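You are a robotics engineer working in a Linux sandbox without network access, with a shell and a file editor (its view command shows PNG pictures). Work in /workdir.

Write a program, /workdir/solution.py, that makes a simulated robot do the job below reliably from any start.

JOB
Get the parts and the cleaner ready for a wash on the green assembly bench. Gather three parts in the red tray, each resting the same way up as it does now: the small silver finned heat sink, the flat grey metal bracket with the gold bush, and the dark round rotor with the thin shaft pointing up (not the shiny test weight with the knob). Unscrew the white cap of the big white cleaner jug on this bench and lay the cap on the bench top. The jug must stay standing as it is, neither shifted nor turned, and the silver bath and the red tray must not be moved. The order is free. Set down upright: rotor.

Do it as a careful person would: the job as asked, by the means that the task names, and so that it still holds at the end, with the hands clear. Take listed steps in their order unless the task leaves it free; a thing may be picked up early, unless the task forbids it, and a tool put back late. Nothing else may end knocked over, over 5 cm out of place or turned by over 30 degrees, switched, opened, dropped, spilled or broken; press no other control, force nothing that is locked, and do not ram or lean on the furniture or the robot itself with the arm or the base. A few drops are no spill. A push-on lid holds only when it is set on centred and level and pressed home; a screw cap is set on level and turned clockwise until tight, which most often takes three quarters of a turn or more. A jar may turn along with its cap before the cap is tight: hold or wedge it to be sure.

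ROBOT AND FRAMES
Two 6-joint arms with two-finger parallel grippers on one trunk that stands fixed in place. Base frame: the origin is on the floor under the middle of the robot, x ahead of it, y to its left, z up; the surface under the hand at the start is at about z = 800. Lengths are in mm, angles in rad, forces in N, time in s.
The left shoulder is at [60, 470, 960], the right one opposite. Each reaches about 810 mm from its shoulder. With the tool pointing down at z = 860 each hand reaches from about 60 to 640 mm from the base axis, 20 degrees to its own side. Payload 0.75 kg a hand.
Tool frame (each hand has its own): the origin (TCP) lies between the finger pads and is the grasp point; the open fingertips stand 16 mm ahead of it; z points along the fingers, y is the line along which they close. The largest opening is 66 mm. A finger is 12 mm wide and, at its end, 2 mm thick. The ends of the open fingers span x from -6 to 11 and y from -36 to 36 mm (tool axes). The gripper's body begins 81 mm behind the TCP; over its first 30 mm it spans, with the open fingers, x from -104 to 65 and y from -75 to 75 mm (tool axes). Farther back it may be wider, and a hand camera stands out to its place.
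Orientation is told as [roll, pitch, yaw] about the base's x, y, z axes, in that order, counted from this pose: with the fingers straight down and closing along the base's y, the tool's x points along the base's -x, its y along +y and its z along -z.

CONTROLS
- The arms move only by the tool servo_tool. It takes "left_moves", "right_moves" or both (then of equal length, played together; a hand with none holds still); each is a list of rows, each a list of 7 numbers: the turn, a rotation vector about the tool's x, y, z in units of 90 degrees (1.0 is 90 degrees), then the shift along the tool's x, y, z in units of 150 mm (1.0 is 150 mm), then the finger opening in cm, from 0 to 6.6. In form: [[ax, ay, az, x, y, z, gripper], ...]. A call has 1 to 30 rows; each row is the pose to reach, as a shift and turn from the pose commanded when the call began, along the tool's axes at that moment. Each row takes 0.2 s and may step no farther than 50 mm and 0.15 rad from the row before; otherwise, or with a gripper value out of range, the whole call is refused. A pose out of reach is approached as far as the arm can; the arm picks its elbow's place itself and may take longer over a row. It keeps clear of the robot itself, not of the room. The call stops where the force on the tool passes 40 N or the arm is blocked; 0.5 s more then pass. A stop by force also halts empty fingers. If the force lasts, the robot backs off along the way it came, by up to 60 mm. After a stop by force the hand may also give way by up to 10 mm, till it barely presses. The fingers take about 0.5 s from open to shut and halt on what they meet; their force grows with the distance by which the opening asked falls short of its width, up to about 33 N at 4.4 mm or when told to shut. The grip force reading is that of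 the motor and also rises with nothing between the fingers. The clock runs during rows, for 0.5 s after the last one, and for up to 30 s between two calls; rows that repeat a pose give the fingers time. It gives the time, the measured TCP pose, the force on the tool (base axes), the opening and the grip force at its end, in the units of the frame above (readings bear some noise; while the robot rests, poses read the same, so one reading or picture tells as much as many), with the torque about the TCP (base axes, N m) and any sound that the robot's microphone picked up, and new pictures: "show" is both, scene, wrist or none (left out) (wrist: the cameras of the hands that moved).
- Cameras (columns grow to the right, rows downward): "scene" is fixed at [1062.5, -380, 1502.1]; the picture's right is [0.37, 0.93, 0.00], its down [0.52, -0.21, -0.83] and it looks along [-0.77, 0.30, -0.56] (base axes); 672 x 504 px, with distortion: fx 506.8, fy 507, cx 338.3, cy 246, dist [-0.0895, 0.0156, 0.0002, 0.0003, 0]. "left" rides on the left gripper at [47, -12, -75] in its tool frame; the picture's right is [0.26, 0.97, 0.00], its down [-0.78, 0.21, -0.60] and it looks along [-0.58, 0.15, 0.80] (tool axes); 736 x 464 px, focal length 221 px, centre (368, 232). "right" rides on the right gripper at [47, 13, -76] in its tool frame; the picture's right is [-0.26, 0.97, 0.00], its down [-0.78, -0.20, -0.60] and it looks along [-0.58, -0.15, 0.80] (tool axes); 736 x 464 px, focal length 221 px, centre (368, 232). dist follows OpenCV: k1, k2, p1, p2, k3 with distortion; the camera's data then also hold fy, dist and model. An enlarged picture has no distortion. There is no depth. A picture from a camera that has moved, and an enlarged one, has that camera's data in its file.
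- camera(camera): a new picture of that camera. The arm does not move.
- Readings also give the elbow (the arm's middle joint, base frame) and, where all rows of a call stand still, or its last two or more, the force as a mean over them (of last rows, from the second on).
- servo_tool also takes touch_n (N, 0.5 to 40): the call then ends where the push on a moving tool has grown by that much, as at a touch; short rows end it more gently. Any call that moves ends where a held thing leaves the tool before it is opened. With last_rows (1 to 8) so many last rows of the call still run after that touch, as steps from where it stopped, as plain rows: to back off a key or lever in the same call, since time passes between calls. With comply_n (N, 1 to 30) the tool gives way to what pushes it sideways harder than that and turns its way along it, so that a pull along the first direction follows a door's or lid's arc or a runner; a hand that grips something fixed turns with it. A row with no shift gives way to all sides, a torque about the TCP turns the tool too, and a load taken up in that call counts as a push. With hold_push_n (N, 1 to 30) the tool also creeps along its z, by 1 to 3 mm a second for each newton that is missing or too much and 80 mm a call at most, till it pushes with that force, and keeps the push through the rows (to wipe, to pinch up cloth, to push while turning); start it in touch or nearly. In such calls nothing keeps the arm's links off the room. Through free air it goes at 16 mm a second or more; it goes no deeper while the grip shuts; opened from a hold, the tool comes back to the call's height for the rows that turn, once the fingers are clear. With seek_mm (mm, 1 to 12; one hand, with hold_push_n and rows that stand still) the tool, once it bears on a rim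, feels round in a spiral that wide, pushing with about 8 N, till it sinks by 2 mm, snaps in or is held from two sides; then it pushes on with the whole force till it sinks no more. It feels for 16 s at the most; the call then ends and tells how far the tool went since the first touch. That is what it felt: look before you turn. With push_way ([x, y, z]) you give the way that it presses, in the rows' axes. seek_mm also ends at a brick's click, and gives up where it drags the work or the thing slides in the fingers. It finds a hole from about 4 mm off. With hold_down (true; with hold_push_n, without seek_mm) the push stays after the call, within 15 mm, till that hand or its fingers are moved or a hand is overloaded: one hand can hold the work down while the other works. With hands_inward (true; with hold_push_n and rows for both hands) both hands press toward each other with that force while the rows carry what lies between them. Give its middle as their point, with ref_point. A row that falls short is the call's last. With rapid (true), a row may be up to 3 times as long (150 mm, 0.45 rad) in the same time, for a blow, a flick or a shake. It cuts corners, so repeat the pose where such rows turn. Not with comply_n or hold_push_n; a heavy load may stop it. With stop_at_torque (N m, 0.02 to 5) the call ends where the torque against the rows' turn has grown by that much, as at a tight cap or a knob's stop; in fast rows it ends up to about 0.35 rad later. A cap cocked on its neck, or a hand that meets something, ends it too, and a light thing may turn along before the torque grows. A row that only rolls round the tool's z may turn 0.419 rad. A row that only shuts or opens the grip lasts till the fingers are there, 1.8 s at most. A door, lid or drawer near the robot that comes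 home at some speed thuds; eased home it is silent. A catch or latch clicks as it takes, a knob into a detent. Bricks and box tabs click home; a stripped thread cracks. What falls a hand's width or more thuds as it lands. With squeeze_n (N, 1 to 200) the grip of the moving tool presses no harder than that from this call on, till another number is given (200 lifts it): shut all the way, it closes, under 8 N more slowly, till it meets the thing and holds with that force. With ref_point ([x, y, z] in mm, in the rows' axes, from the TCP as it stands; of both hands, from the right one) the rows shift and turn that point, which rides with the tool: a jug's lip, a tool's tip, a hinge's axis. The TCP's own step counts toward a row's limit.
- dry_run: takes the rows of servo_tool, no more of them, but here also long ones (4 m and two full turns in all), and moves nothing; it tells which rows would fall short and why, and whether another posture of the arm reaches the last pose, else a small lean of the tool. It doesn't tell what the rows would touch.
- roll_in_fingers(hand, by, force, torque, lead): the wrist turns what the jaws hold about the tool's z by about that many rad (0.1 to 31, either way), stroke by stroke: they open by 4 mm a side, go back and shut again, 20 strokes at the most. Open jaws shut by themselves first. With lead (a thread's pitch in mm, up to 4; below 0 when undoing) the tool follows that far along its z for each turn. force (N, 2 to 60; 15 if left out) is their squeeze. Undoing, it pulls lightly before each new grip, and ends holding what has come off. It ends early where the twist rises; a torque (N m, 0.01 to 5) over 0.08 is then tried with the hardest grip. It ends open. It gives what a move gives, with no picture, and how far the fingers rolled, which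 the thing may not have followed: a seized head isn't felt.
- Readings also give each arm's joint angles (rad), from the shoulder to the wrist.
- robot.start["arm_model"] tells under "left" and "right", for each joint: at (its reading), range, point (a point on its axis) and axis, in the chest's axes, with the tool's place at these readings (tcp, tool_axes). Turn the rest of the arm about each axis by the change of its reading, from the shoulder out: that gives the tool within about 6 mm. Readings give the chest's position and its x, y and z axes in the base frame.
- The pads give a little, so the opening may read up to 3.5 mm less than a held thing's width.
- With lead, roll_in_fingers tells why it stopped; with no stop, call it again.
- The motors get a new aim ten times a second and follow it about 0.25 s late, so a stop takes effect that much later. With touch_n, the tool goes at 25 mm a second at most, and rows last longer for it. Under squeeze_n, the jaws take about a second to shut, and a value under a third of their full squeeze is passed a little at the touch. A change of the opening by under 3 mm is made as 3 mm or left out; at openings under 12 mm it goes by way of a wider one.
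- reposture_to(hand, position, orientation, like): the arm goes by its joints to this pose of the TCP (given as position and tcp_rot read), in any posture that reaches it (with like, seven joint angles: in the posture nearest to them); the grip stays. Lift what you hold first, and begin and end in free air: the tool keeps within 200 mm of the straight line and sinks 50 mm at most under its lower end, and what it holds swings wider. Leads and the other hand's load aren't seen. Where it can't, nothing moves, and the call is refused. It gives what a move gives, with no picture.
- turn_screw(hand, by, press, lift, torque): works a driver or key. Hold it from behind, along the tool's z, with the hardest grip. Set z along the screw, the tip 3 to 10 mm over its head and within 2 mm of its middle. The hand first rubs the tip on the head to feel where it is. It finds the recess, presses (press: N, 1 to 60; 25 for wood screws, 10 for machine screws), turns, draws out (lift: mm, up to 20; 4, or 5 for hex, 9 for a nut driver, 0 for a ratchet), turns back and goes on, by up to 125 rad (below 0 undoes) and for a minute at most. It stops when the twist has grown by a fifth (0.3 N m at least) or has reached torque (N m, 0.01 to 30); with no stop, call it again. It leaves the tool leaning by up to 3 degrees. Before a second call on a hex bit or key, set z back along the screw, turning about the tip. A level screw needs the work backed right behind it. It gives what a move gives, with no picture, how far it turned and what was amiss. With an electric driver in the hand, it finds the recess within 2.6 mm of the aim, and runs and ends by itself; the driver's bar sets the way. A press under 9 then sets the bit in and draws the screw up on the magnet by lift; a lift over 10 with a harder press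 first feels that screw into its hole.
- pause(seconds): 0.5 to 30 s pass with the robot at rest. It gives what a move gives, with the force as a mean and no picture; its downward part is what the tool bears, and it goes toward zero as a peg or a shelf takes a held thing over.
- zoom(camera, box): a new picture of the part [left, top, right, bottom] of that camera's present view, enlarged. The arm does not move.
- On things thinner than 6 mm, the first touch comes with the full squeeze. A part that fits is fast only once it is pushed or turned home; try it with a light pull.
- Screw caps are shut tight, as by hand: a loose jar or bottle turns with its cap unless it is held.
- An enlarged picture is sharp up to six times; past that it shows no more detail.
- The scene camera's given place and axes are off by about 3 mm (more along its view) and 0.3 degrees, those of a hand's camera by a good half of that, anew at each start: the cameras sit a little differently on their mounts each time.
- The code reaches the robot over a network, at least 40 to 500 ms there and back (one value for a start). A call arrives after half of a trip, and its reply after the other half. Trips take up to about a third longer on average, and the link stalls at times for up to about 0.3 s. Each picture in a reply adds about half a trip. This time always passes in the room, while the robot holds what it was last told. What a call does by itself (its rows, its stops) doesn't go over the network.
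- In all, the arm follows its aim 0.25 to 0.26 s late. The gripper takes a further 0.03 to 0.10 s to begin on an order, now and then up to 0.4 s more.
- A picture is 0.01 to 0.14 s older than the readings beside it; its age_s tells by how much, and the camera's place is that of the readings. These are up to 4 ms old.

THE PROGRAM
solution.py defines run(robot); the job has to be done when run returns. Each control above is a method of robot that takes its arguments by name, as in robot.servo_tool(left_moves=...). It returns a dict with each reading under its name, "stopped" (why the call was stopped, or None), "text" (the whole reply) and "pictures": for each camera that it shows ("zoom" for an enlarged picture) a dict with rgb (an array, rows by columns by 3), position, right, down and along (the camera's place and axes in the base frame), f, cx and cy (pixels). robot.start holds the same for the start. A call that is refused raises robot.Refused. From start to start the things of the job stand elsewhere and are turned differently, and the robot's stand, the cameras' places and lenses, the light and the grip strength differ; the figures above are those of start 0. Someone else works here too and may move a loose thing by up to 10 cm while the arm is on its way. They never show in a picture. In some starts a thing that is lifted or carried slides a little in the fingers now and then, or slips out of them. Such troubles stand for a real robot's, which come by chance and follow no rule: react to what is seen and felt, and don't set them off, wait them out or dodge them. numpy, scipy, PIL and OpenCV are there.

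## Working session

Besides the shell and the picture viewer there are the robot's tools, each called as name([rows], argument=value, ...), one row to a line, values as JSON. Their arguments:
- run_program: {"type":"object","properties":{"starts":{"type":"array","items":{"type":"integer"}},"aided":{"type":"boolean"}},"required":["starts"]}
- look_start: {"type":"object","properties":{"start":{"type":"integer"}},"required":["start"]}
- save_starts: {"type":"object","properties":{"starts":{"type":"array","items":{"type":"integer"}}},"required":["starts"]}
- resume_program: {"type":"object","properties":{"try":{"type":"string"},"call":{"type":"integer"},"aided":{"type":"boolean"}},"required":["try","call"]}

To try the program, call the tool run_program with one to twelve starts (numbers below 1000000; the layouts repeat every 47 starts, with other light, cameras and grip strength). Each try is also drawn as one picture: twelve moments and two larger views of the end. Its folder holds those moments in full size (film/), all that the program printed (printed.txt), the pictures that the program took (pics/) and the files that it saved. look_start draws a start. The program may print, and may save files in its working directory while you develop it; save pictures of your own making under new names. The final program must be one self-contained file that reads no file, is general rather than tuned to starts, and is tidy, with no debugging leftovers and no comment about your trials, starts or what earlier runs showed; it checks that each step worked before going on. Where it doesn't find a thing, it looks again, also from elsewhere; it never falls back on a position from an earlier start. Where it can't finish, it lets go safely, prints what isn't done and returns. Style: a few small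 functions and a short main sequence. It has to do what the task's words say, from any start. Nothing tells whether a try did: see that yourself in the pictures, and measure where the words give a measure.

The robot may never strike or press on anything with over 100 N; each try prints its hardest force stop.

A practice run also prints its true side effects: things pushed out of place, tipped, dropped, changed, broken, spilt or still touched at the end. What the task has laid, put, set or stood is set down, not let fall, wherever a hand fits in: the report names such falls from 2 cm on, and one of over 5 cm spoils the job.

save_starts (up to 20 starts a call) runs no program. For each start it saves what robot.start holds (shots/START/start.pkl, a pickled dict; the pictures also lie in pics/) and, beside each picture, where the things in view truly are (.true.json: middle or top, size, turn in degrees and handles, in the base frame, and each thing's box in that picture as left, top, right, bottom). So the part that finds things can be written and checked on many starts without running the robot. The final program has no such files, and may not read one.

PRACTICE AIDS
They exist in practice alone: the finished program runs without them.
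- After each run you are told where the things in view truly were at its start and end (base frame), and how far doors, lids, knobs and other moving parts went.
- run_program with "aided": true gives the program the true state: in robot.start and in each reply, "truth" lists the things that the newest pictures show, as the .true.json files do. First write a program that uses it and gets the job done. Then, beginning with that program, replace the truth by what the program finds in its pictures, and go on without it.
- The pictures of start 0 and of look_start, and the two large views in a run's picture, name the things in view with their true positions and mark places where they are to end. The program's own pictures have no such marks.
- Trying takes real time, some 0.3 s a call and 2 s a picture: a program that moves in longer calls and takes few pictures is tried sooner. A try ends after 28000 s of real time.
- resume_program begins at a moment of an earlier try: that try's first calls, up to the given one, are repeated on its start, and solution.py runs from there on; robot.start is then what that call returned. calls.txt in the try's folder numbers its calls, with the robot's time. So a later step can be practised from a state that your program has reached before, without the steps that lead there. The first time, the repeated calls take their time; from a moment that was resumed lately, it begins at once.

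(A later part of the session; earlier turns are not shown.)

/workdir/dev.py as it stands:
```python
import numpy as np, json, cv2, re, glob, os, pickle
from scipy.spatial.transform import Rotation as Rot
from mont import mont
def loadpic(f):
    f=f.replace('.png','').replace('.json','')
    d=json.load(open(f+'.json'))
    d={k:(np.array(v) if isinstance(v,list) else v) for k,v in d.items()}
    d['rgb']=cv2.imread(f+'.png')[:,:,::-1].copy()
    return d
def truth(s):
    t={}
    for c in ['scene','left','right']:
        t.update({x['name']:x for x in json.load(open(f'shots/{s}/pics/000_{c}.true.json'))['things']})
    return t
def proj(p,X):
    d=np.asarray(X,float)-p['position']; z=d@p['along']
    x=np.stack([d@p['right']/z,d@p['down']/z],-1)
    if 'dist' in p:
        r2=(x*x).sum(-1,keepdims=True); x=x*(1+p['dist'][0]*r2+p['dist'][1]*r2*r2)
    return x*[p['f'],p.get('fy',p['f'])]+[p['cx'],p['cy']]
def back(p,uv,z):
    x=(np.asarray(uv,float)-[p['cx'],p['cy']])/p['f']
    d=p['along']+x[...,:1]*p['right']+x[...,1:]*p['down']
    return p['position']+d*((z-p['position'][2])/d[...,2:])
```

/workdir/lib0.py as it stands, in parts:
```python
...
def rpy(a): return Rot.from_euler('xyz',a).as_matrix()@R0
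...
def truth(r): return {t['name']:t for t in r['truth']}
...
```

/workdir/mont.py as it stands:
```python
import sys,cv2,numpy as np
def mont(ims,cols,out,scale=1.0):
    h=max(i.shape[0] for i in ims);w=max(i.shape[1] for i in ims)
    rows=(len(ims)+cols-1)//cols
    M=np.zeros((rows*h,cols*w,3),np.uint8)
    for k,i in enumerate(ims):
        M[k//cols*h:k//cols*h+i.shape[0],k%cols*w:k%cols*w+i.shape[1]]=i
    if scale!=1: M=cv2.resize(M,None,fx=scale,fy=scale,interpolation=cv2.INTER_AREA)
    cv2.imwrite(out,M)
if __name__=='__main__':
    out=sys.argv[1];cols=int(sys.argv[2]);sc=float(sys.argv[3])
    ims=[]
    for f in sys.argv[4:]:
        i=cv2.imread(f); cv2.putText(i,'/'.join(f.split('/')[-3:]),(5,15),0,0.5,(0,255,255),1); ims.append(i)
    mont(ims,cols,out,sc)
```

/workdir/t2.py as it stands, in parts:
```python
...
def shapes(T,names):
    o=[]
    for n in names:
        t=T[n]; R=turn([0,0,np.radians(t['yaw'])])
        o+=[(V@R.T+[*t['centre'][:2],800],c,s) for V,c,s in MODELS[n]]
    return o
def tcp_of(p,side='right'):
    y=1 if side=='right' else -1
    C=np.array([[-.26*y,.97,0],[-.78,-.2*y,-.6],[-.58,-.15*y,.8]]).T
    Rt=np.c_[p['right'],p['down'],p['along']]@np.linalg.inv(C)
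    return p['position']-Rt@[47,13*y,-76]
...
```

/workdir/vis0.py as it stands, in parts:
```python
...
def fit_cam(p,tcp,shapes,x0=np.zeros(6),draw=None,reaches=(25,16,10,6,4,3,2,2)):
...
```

run_program(starts=[19,20,6], aided=true)

```text
start 19: the program ran to its end; ended at 28 s after 12 calls; force stops 0; side effects: none; picture: runs/008_start19/film.png
truly, at the start (base frame, mm): heat sink middle [451.0, -191.0, 811.0], turned 117.0 degrees; tray middle [429.0, -20.0, 811.0], turned -14.0 degrees; bracket middle [429.0, -275.0, 811.0], turned 17.0 degrees; magnet rotor middle [619.0, -192.0, 825.0], turned -12.0 degrees; cleaner jug middle [449.0, 269.0, 997.0], turned 0.0 degrees; assembly bench top top [704.0, 450.0, 800.0], turned -90.0 degrees; cleaner jug cap middle [404.0, 270.0, 1108.0], turned 0.0 degrees; ultrasonic bath middle [445.0, 273.0, 890.0], turned 0.0 degrees; bracket bush middle [429.0, -275.0, 823.0], slid to 0.0 (shut 0.0, open 8.0)
truly, at the end (base frame, mm): heat sink middle [451.0, -191.0, 811.0], turned 117.0 degrees; tray middle [429.0, -20.0, 811.0], turned -14.0 degrees; bracket middle [429.0, -275.0, 811.0], turned 17.0 degrees; magnet rotor middle [619.0, -192.0, 825.0], turned -12.0 degrees; cleaner jug middle [449.0, 269.0, 997.0], turned 0.0 degrees; assembly bench top top [704.0, 450.0, 800.0], turned -90.0 degrees; bracket bush middle [429.0, -275.0, 823.0], slid to 0.0 (shut 0.0, open 8.0); cleaner jug cap middle [404.0, 270.0, 1108.0], turned 0.0 degrees; connector pin row middle [730.0, -90.0, 826.0], slid to 0.0 (shut 0.0, open 6.0); connector middle [730.0, -90.0, 811.0], turned -96.0 degrees; ultrasonic bath middle [445.0, 273.0, 890.0], turned 0.0 degrees; control unit lid middle [670.0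, 51.0, 832.0], turned to -0.0 degrees (shut 0.0, open 110.0); control unit middle [670.0, 51.0, 815.0], turned -93.0 degrees; test weight middle [820.0, -70.0, 822.0], turned -90.0 degrees; ultrasonic bath timer knob middle [479.0, 176.0, 832.0], turned to 0.0 degrees (shut 0.0, open 270.0); ultrasonic bath power button middle [539.0, 182.0, 826.0], slid to -0.0 (shut 0.0, open 2.0)
truly, parts that move: bracket bush slides from 0 (shut) to 8 (open) mm: 0 at the start, 0 to 0 on the way, 0 at the end; connector pin row slides from 0 (shut) to 6 (open) mm: 0 at the start, 0 to 0 on the way, 0 at the end; control unit lid turns from 0 (shut) to 110 (open) degrees: -0 at the start, -0 to -0 on the way, -0 at the end; control unit screw slides from 0 (shut) to 6 (open) mm: 6 at the start, 6 to 6 on the way, 6 at the end; ultrasonic bath timer knob turns from 0 (shut) to 270 (open) degrees: 0 at the start, 0 to 0 on the way, 0 at the end; ultrasonic bath power button slides from 0 (shut) to 2 (open) mm: -0 at the start, -0 to -0 on the way, -0 at the end
[ 423.6 -246.7  990.8] [-0.009, 0.007, 0.549] [ 0.555  0.25   0.     1.473 -0.009  1.426  0.005]
[ 434.7 -251.6  990.1] [0.0, 0.009, 1.356] [ 0.531  0.272  0.     1.443 -0.009  1.433 -0.824]
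[ 450.4 -249.9  989.1] [0.003, 0.005, 2.155] [ 0.517  0.321  0.     1.374 -0.005  1.45  -1.641]
[ 459.8 -238.5  990. ] [0.007, 0.002, 2.957] [ 0.527  0.37   0.     1.295 -0.005  1.478 -2.429]
[ 436.6 -251.5  977.3] [0.019, 0.026, 1.363] [ 0.529  0.302  0.     1.442 -0.007  1.429 -0.834]
[ 426.4 -244.2  978.1] [-0.007, 0.031, 0.562] [ 0.555  0.284  0.     1.466 -0.007  1.424 -0.005]
[ 421.9 -229.4  984.6] [-0.016, 0.004, -0.241] [ 0.59   0.284  0.     1.443 -0.007  1.428  0.831]
[ 430.2 -217.5  989.1] [-0.003, -0.009, -1.039] [ 0.602  0.321  0.     1.374 -0.007  1.452  1.641]
[ 444.5 -214.3  989.4] [0.002, -0.009, -1.836] [ 0.59   0.37   0.     1.297 -0.007  1.48   2.424]
[ 423.  -226.8  976.4] [-0.028, 0.014, -0.248] [ 0.593  0.307  0.     1.436 -0.007  1.428  0.841]
[ 339.8 -295.7  986.2] [-0.005, -0.482, 0.558] [ 0.562 -0.346  0.     2.253 -0.01   0.752  0.01 ]
[ 458.  -223.2  990.3] [-0.007, 0.199, 0.555] [ 0.557  0.55   0.     1.016 -0.005  1.775  0.   ]

start 20: the program ran to its end; ended at 29 s after 12 calls; force stops 0; side effects: none; picture: runs/008_start20/film.png
truly, at the start (base frame, mm): heat sink middle [430.0, -274.0, 811.0], turned 7.0 degrees; tray middle [425.0, -10.0, 811.0], turned -166.0 degrees; bracket middle [448.0, -200.0, 811.0], turned 171.0 degrees; magnet rotor middle [614.0, -305.0, 825.0], turned -91.0 degrees; cleaner jug middle [399.0, 245.0, 997.0], turned 0.0 degrees; assembly bench top top [654.0, 450.0, 800.0], turned -90.0 degrees; cleaner jug cap middle [354.0, 245.0, 1108.0], turned 0.0 degrees; ultrasonic bath middle [395.0, 249.0, 890.0], turned 0.0 degrees
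truly, at the end (base frame, mm): heat sink middle [430.0, -274.0, 811.0], turned 7.0 degrees; tray middle [425.0, -10.0, 811.0], turned -166.0 degrees; bracket middle [448.0, -200.0, 811.0], turned 171.0 degrees; magnet rotor middle [614.0, -305.0, 825.0], turned -91.0 degrees; cleaner jug middle [399.0, 245.0, 997.0], turned 0.0 degrees; assembly bench top top [654.0, 450.0, 800.0], turned -90.0 degrees; bracket bush middle [448.0, -200.0, 823.0], slid to 0.0 (shut 0.0, open 8.0); cleaner jug cap middle [354.0, 245.0, 1108.0], turned 0.0 degrees; control unit screw middle [618.0, -19.0, 835.0], slid to 6.0 (shut 0.0, open 6.0); connector pin row middle [680.0, -90.0, 826.0], slid to 0.0 (shut 0.0, open 6.0); connector middle [680.0, -90.0, 811.0], turned -96.0 degrees; control unit lid middle [620.0, 27.0, 832.0], turned to -0.0 degrees (shut 0.0, open 110.0); control unit middle [620.0, 27.0, 815.0], turned -93.0 degrees; ultrasonic bath middle [395.0, 249.0, 890.0], turned 0.0 degrees; test weight middle [770.0, -70.0, 822.0], turned -90.0 degrees; ultrasonic bath timer knob middle [429.0, 152.0, 832.0], turned to 0.0 degrees (shut 0.0, open 270.0)
truly, parts that move: bracket bush slides from 0 (shut) to 8 (open) mm: 0 at the start, 0 to 0 on the way, 0 at the end; connector pin row slides from 0 (shut) to 6 (open) mm: 0 at the start, 0 to 0 on the way, 0 at the end; control unit lid turns from 0 (shut) to 110 (open) degrees: -0 at the start, -0 to -0 on the way, -0 at the end; ultrasonic bath timer knob turns from 0 (shut) to 270 (open) degrees: 0 at the start, 0 to 0 on the way, 0 at the end; ultrasonic bath power button slides from 0 (shut) to 2 (open) mm: -0 at the start, -0 to -0 on the way, -0 at the end; control unit screw slides from 0 (shut) to 6 (open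) mm: 6 at the start, 6 to 6 on the way, 6 at the end
[ 419.5 -250.4  990. ] [-0.004, 0.011, 0.544] [ 0.55   0.234  0.     1.499 -0.003  1.421  0.005]
[ 432.8 -256.4  989. ] [0.0, 0.009, 1.349] [ 0.524  0.258  0.     1.466 -0.007  1.422 -0.826]
[ 448.4 -254.4  990.1] [0.005, 0.005, 2.149] [ 0.51   0.307  0.     1.391 -0.007  1.449 -1.639]
[ 457.8 -242.4  989.2] [0.007, 0.0, 2.942] [ 0.524  0.358  0.     1.318 -0.007  1.471 -2.421]
[ 436.4 -255.2  976.8] [0.021, 0.026, 1.356] [ 0.522  0.297  0.     1.452 -0.007  1.426 -0.834]
[ 424.6 -247.   977.8] [-0.007, 0.033, 0.555] [ 0.552  0.276  0.     1.478 -0.007  1.419 -0.002]
[ 419.2 -233.9  982.6] [-0.021, 0.009, -0.251] [ 0.585  0.274  0.     1.466 -0.007  1.424  0.836]
[ 429.5 -222.1  989.1] [-0.005, -0.009, -1.047] [ 0.593  0.311  0.     1.389 -0.007  1.449  1.641]
[ 442.3 -217.4  989.2] [0.003, -0.009, -1.84] [ 0.586  0.358  0.     1.318 -0.007  1.471  2.426]
[ 422.5 -231.5  977. ] [-0.028, 0.016, -0.262] [ 0.585  0.297  0.     1.45  -0.005  1.426  0.846]
[ 338.1 -300.1  984.9] [-0.012, -0.485, 0.553] [ 0.557 -0.36   0.     2.271 -0.019  0.745  0.016]
[ 455.3 -227.3  988.6] [-0.007, 0.201, 0.551] [ 0.553  0.532  0.     1.051 -0.007  1.759  0.   ]

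start 6: the program ran to its end; ended at 27 s after 12 calls; force stops 0; side effects: none; picture: runs/008_start6/film.png
truly, at the start (base frame, mm): heat sink middle [414.0, -355.0, 811.0], turned 141.0 degrees; tray middle [373.0, -163.0, 811.0], turned -119.0 degrees; bracket middle [328.0, -474.0, 811.0], turned 37.0 degrees; magnet rotor middle [500.0, -390.0, 825.0], turned 104.0 degrees; cleaner jug middle [349.0, 152.0, 997.0], turned 0.0 degrees; assembly bench top top [604.0, 350.0, 800.0], turned -90.0 degrees; cleaner jug cap middle [304.0, 152.0, 1108.0], turned 0.0 degrees; bracket bush middle [328.0, -474.0, 823.0], slid to 0.0 (shut 0.0, open 8.0); ultrasonic bath middle [345.0, 156.0, 890.0], turned 0.0 degrees; cover middle [549.0, 521.0, 805.0], turned -89.0 degrees; loaded housing middle [545.0, 379.0, 811.0], turned -90.0 degrees; circuit board middle [545.0, 379.0, 810.0], turned -90.0 degrees
truly, at the end (base frame, mm): heat sink middle [414.0, -355.0, 811.0], turned 141.0 degrees; tray middle [373.0, -163.0, 811.0], turned -119.0 degrees; bracket middle [328.0, -474.0, 811.0], turned 37.0 degrees; magnet rotor middle [500.0, -390.0, 825.0], turned 104.0 degrees; cleaner jug middle [349.0, 152.0, 997.0], turned 0.0 degrees; assembly bench top top [604.0, 350.0, 800.0], turned -90.0 degrees; bracket bush middle [328.0, -474.0, 823.0], slid to 0.0 (shut 0.0, open 8.0); cleaner jug cap middle [304.0, 152.0, 1108.0], turned 0.0 degrees; connector pin row middle [630.0, -190.0, 826.0], slid to 0.0 (shut 0.0, open 6.0); connector middle [630.0, -190.0, 811.0], turned -96.0 degrees; control unit screw middle [568.0, -112.0, 835.0], slid to 6.0 (shut 0.0, open 6.0); control unit lid middle [570.0, -66.0, 832.0], turned to -0.0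 degrees (shut 0.0, open 110.0); ultrasonic bath middle [345.0, 156.0, 890.0], turned 0.0 degrees; control unit middle [570.0, -66.0, 815.0], turned -93.0 degrees; cover middle [549.0, 521.0, 805.0], turned -89.0 degrees; loaded housing middle [545.0, 379.0, 811.0], turned -90.0 degrees
truly, parts that move: bracket bush slides from 0 (shut) to 8 (open) mm: 0 at the start, 0 to 0 on the way, 0 at the end; connector pin row slides from 0 (shut) to 6 (open) mm: 0 at the start, 0 to 0 on the way, 0 at the end; control unit screw slides from 0 (shut) to 6 (open) mm: 6 at the start, 6 to 6 on the way, 6 at the end; control unit lid turns from 0 (shut) to 110 (open) degrees: -0 at the start, -0 to -0 on the way, -0 at the end
[ 351.8 -418.4  995.4] [0.002, -0.009, 0.171] [ 0.175 -0.187  0.     1.995  0.002  1.323  0.003]
[ 357.2 -430.4  990.1] [0.004, 0.001, 0.976] [ 0.133 -0.162  0.     1.99   0.     1.318 -0.845]
[ 372.6 -433.4  990.5] [0.002, -0.002, 1.775] [ 0.115 -0.115  0.     1.937  0.     1.321 -1.66 ]
[ 385.4 -426.6  990.4] [0.0, -0.002, 2.571] [ 0.133 -0.073  0.     1.892  0.     1.325 -2.44 ]
[ 362.3 -429.1  985.4] [0.014, 0.01, 0.984] [ 0.134 -0.133  0.     1.974  0.002  1.318 -0.852]
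[ 354.8 -416.6  986.1] [0.002, 0.016, 0.18] [ 0.178 -0.152  0.     1.991  0.002  1.318 -0.003]
[ 352.7 -404.2  986.2] [-0.011, 0.007, -0.621] [ 0.222 -0.152  0.     1.991 -0.002  1.316  0.843]
[ 365.6 -396.2  990.5] [-0.002, -0.002, -1.419] [ 0.237 -0.115  0.     1.937 -0.002  1.323  1.656]
[ 380.1 -398.4  989.4] [0.002, -0.003, -2.211] [ 0.222 -0.072  0.     1.894 -0.003  1.321  2.433]
[ 357.7 -401.5  985.1] [-0.009, 0.011, -0.625] [ 0.225 -0.133  0.     1.976  0.002  1.314  0.848]
[ 255.1 -434.5  989.3] [-0.005, -0.495, 0.18] [ 0.188 -0.887  0.     2.559 -0.01   0.976  0.012]
[ 387.8 -411.2  987.8] [-0.002, 0.197, 0.18] [ 0.178  0.072  0.     1.738 -0.002  1.529 -0.002]
```

```bash
cd /workdir; cat > t4.py <<'E'
from t2 import *
np.set_printoptions(suppress=True,linewidth=200)
for s in (19,20,6):
    T=truth(s); x=np.zeros(6)
    for f in sorted(glob.glob(f'runs/008_start{s}/pics/*right.png'))[1:]:
        p=loadpic(f); tcp=tcp_of(p); best=None
        for x0 in [x,np.zeros(6)]+[np.r_[0,0,0,np.random.randn(3)*.05] for _ in range(4)]:
            try:
                x1,_,_=fit_cam(p,tcp,shapes(T,['tray','bracket','magnet rotor']),x0)
                x1,q,n=fit_cam(p,tcp,shapes(T,['tray','bracket','magnet rotor','heat sink']),x1,None,(2,2,1.5))
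            except Exception as e: continue
            if best is None or q*n>best[1]*best[2]: best=(x1,q,n)
        x,q,n=best
        C=np.array([[-.26,.97,0],[-.78,-.2,-.6],[-.58,-.15,.8]]).T
        Rt=np.c_[p['right'],p['down'],p['along']]@np.linalg.inv(C)
        print(s,tcp.round(),'yaw %4d'%np.degrees(np.arctan2(-Rt[1,0],-Rt[0,0])),x[:3].round(1),'base',np.degrees(x[3:]).round(1),'tool',np.degrees(Rt.T@x[3:]).round(1),round(q,2),n)
E
python3 t4.py
```

```text
19 [ 424. -247.  990.] yaw   31 [-0.3  0.5  1.7] base [ 4.2  2.1 -1.9] tool [-4.7 -0.4  1.9] 0.94 438
19 [ 436. -252.  989.] yaw   77 [-1.9  0.4  0.9] base [ 4.8  1.9 -1.8] tool [-2.9 -4.3  1.8] 0.9 428
19 [ 452. -249.  988.] yaw  123 [-3.4  0.3  1.5] base [ 4.7  1.9 -1.9] tool [ 1.  -5.   1.8] 0.89 505
19 [ 461. -237.  989.] yaw  168 [-5.8 -0.3  2.1] base [ 4.3  1.5 -1.8] tool [ 3.9 -2.3  1.8] 0.91 466
19 [ 438. -252.  976.] yaw   77 [-1.3  0.6  1.1] base [ 4.7  2.  -1.9] tool [-3.  -4.2  1.8] 0.93 440
19 [ 427. -245.  977.] yaw   31 [-0.1  1.   1.7] base [ 4.1  2.1 -2. ] tool [-4.6 -0.4  1.8] 0.93 445
19 [ 422. -229.  983.] yaw  -14 [-0.5 -1.4  2.2] base [ 4.2  2.2 -2. ] tool [-3.5  3.1  1.9] 0.98 407
19 [ 430. -217.  988.] yaw  -59 [-1.6 -2.3  2.1] base [ 4.   2.3 -1.9] tool [-0.   4.6  1.9] 0.97 375
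19 [ 445. -212.  988.] yaw -105 [-3.6 -5.6  2.9] base [ 4.9  2.2 -1.4] tool [3.4 4.2 1.4] 0.98 399
19 [ 423. -227.  975.] yaw  -14 [-0.7 -1.4  2.3] base [ 4.2  2.1 -2. ] tool [-3.5  3.1  1.9] 0.97 415
19 [ 341. -296.  985.] yaw   31 [ 0.8 -2.8  1.8] base [ 4.2  1.9 -2.5] tool [-2.9 -0.6  4.3] 0.88 367
19 [ 458. -224.  990.] yaw   31 [-0.  -0.3  0.9] base [ 4.3  2.  -1.2] tool [-4.8 -0.5  0.3] 0.95 464
20 [ 420. -251.  989.] yaw   30 [-0.6 -2.4 -0.9] base [-3.2 -1.2  3.2] tool [ 3.4  0.6 -3.1] 0.96 428
20 [ 434. -257.  988.] yaw   76 [ 0.3 -4.3 -0.3] base [-3. -1.  3.] tool [ 1.7  2.8 -3. ] 0.96 482
20 [ 450. -255.  989.] yaw  122 [ 2.3 -4.8  1.1] base [-3.2 -0.7  3.3] tool [-1.1  3.  -3.3] 0.92 462
20 [ 459. -241.  988.] yaw  168 [ 3.3 -2.9  1. ] base [-3.5 -1.1  3. ] tool [-3.2  1.8 -3. ] 0.96 433
20 [ 438. -256.  976.] yaw   77 [ 0.2 -3.9  0. ] base [-3.1 -0.9  3.1] tool [ 1.6  2.9 -3. ] 0.97 494
20 [ 426. -248.  977.] yaw   31 [-0.8 -1.9 -0.7] base [-3.3 -1.1  3.2] tool [ 3.5  0.8 -3.1] 0.97 435
20 [ 419. -235.  982.] yaw  -14 [0.9 0.4 0.4] base [-3.3 -1.   3.1] tool [ 3.  -1.8 -3.1] 0.96 388
20 [ 429. -222.  988.] yaw  -60 [ 4.8 -1.8 -0.6] base [-2.4 -0.4  2.9] tool [ 0.8 -2.2 -2.9] 0.97 327
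20 [ 443. -217.  988.] yaw -105 [ 2.9  0.1 -0.6] base [-3.2 -1.4  3. ] tool [-2.2 -2.7 -3. ] 0.93 360
20 [ 422. -232.  976.] yaw  -15 [ 0.7  0.3 -0.1] base [-3.3 -1.   3.2] tool [ 3.  -1.9 -3.1] 0.96 397
20 [ 339. -301.  984.] yaw   31 [ 0.2 -0.8 -2.8] base [-3.8 -1.5  3.9] tool [ 1.7  0.7 -5.3] 0.91 391
20 [ 456. -228.  988.] yaw   31 [-1.  -0.6  0.8] base [-3.2 -0.9  2.6] tool [ 3.6  0.9 -1.9] 0.96 419
6 [ 351. -418.  994.] yaw    9 [ 0.8 -1.1 -1.2] base [ 1.2 -1.8  1.3] tool [-0.9 -2.  -1.3] 0.89 407
6 [ 357. -430.  989.] yaw   55 [-0.4 -1.3 -2. ] base [ 1.6 -2.3  1.2] tool [ 1.  -2.6 -1.2] 0.88 386
6 [ 373. -433.  990.] yaw  101 [-1.5 -1.1 -1.1] base [ 1.7 -2.4  1.1] tool [ 2.6 -1.2 -1.1] 0.85 492
6 [ 386. -425.  989.] yaw  147 [-2.2  0.6 -0.8] base [ 1.3 -2.3  1. ] tool [ 2.3  1.2 -1. ] 0.85 491
6 [ 363. -429.  985.] yaw   56 [-1.3 -1.3 -2.4] base [ 1.6 -2.6  1.2] tool [ 1.3 -2.7 -1.2] 0.9 384
6 [ 354. -417.  985.] yaw   10 [ 0.9 -1.2 -1.1] base [ 1.3 -1.8  1.3] tool [-0.9 -2.  -1.3] 0.91 402
6 [ 352. -404.  985.] yaw  -35 [ 0.1 -5.9  0.2] base [ 2.6 -1.4  1.6] tool [-2.9  0.3 -1.6] 0.89 366
6 [ 365. -395.  990.] yaw  -81 [ 0.8 -3.7  0.7] base [ 2.3 -1.   1.3] tool [-1.3  2.1 -1.3] 0.95 444
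6 [ 380. -397.  989.] yaw -126 [-0.6 -1.   0.1] base [ 1.5 -1.3  1.2] tool [-0.1  2.  -1.2] 0.94 469
6 [ 357. -401.  984.] yaw  -36 [ 0.3 -5.9  0.4] base [ 2.7 -1.3  1.6] tool [-2.9  0.5 -1.6] 0.89 371
6 [ 255. -434.  989.] yaw    9 [ 1.4 -2.7  0.1] base [ 0.7 -2.   1.3] tool [-0.9 -2.1 -1. ] 0.86 388
6 [ 387. -411.  987.] yaw    9 [-0.2 -1.3 -1.7] base [ 1.6 -2.   1.3] tool [-0.9 -2.2 -1.5] 0.93 403
```

```bash
cd /workdir; cat > t5.py <<'E'
from dev import *
from lib0 import rpy
np.set_printoptions(suppress=True,linewidth=200,precision=2)
S=[]
for s in range(34):
    d=pickle.load(open(f'shots/{s}/start.pkl','rb')); o=[]
    for side in('left','right'):
        p=d['pictures'][side]; R=rpy(d[side+'_tcp_rot'])
        o+=[R.T@(p['position']-d[side+'_position']),R.T@p['along'],p['f'],p['rgb'].shape,'dist' in p]
    if s%4==0: print(s,*o)
    S.append([d['pictures'][k]['rgb'] for k in('left','right')])
S=np.array(S[1:])
m=np.percentile(S.max(-1),90,axis=0).astype(np.uint8)
mont([cv2.cvtColor(x,cv2.COLOR_GRAY2BGR) for x in m],2,'v/a.png')
E
python3 t5.py
```

```text
0 [ 47.15 -12.26 -75.5 ] [-0.58  0.15  0.8 ] 220.9 (464, 736, 3) False [ 47.42  13.18 -75.19] [-0.58 -0.15  0.8 ] 220.9 (464, 736, 3) False
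4 [ 47.31 -12.49 -75.67] [-0.58  0.15  0.8 ] 220.9 (464, 736, 3) False [ 48.02  12.6  -75.39] [-0.58 -0.15  0.8 ] 220.9 (464, 736, 3) False
8 [ 47.21 -12.16 -75.8 ] [-0.58  0.15  0.8 ] 220.9 (464, 736, 3) False [ 46.44  12.44 -75.29] [-0.58 -0.15  0.8 ] 220.9 (464, 736, 3) False
12 [ 47.31 -12.64 -75.55] [-0.58  0.15  0.8 ] 220.9 (464, 736, 3) False [ 46.26  11.74 -75.17] [-0.58 -0.15  0.8 ] 220.9 (464, 736, 3) False
16 [ 47.51 -12.66 -75.6 ] [-0.58  0.15  0.8 ] 220.9 (464, 736, 3) False [ 46.87  11.5  -75.34] [-0.58 -0.15  0.8 ] 220.9 (464, 736, 3) False
20 [ 47.11 -12.4  -75.83] [-0.58  0.15  0.8 ] 220.9 (464, 736, 3) False [ 46.52  12.71 -75.54] [-0.58 -0.15  0.8 ] 220.9 (464, 736, 3) False
24 [ 47.03 -12.52 -75.59] [-0.58  0.15  0.8 ] 220.9 (464, 736, 3) False [ 46.19  12.42 -75.4 ] [-0.58 -0.15  0.8 ] 220.9 (464, 736, 3) False
28 [ 47.18 -12.7  -75.78] [-0.58  0.15  0.8 ] 220.9 (464, 736, 3) False [ 46.68  11.72 -75.48] [-0.58 -0.15  0.8 ] 220.9 (464, 736, 3) False
32 [ 47.09 -12.49 -75.5 ] [-0.58  0.15  0.8 ] 220.9 (464, 736, 3) False [ 47.88  12.9  -75.56] [-0.58 -0.15  0.8 ] 220.9 (464, 736, 3) False
```

View /workdir/v/a.png

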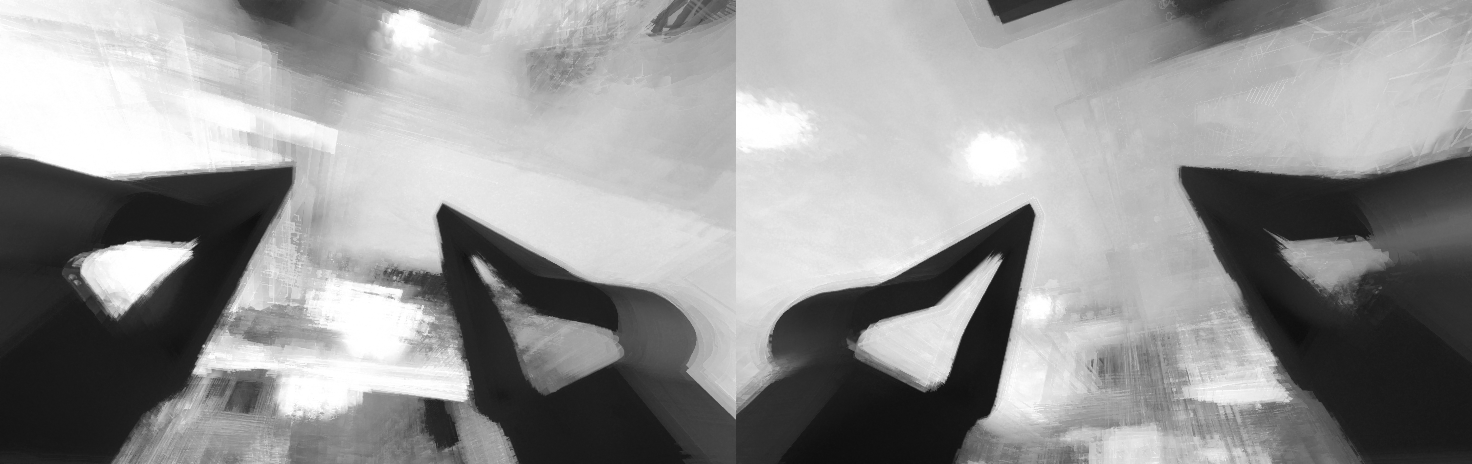

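```bash
cd /workdir; cat > t6.py <<'E'
from dev import *
from lib0 import rpy
np.set_printoptions(suppress=True,linewidth=200,precision=1)
d=pickle.load(open(f'shots/4/start.pkl','rb')); p=d['pictures']['left']; R=rpy(d['left_tcp_rot']); P=np.array(d['left_position'])
def ray(uv):
    x=(np.array(uv)-[p['cx'],p['cy']])/p['f']; return R.T@(p['position']-P),R.T@(p['along']+x[0]*p['right']+x[1]*p['down'])
for a,b in [((294,167),(443,204)),((294,183),(436,219)),((115,178),(560,278)),((190,385),(472,400))]:
    o,u=ray(a); o2,v=ray(b); M=np.array([1,-1,1]); o2=o2*M; v=v*M
    t=np.linalg.lstsq(np.c_[u,-v],o2-o,rcond=None)[0]; print(o+t[0]*u,o2+t[1]*v)
im=p['rgb'][:,:,::-1].copy()
for sg in(-1,1):
    V=np.array([[x*w,sg*y,z] for w,ys,z in [(5,(32,37),17),(11,(32,57),-25),(16,(32,78),-45)] for y in ys for x in(-1,1)])
    uv=proj(p,V@R.T+P); cv2.polylines(im,[cv2.convexHull(uv.astype(np.int32))],True,(0,255,255))
ims=[im]
# jug
def oct(l,w,c,z,x0=0): return np.array([[x0+sx*(l/2-a),sy*(w/2-b),z] for sx,sy,a,b in [(1,1,0,c),(1,1,c,0),(-1,1,c,0),(-1,1,0,c),(-1,-1,0,c),(-1,-1,c,0),(1,-1,c,0),(1,-1,0,c)]])
for s,f in [(19,'runs/003_start19/pics/005_zoom'),(24,'shots/24/pics/000_scene'),(15,'shots/15/pics/000_scene')]:
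    p=loadpic(f); T=truth(s); c=np.array(T['cleaner jug']['centre']); c[2]=0; im=p['rgb'][:,:,::-1].copy(); k=1
    if 'scene' in f: k=3; im=cv2.resize(im,None,fx=3,fy=3,interpolation=cv2.INTER_CUBIC)
    b=np.array(T['ultrasonic bath']['centre']); b[2]=0
    for V in [oct(170,110,15,1060)+c,oct(140,60,8,1085)+c,oct(270,176,0,980)+b,oct(226,132,0,980)+b]:
        cv2.polylines(im,[(proj(p,V)*k*16).astype(np.int32)],True,(255,0,255),1,cv2.LINE_AA,4)
    if k==3:
        u=(proj(p,c+[0,0,1040])*3).astype(int); im=im[max(u[1]-250,0):u[1]+250,u[0]-360:u[0]+360]
    ims.append(im)
mont(ims,2,'v/a.png')
E
python3 t6.py
```

```text
[  7.9 -33.4  12.8] [  7.8 -33.4  12.8]
[  2.1 -32.4  10.4] [  1.1 -32.3   9.9]
[  7.  -71.8 -19.6] [  5.5 -71.7 -20.6]
[-21.3 -37.6 -55.5] [-20.7 -37.3 -53. ]
```

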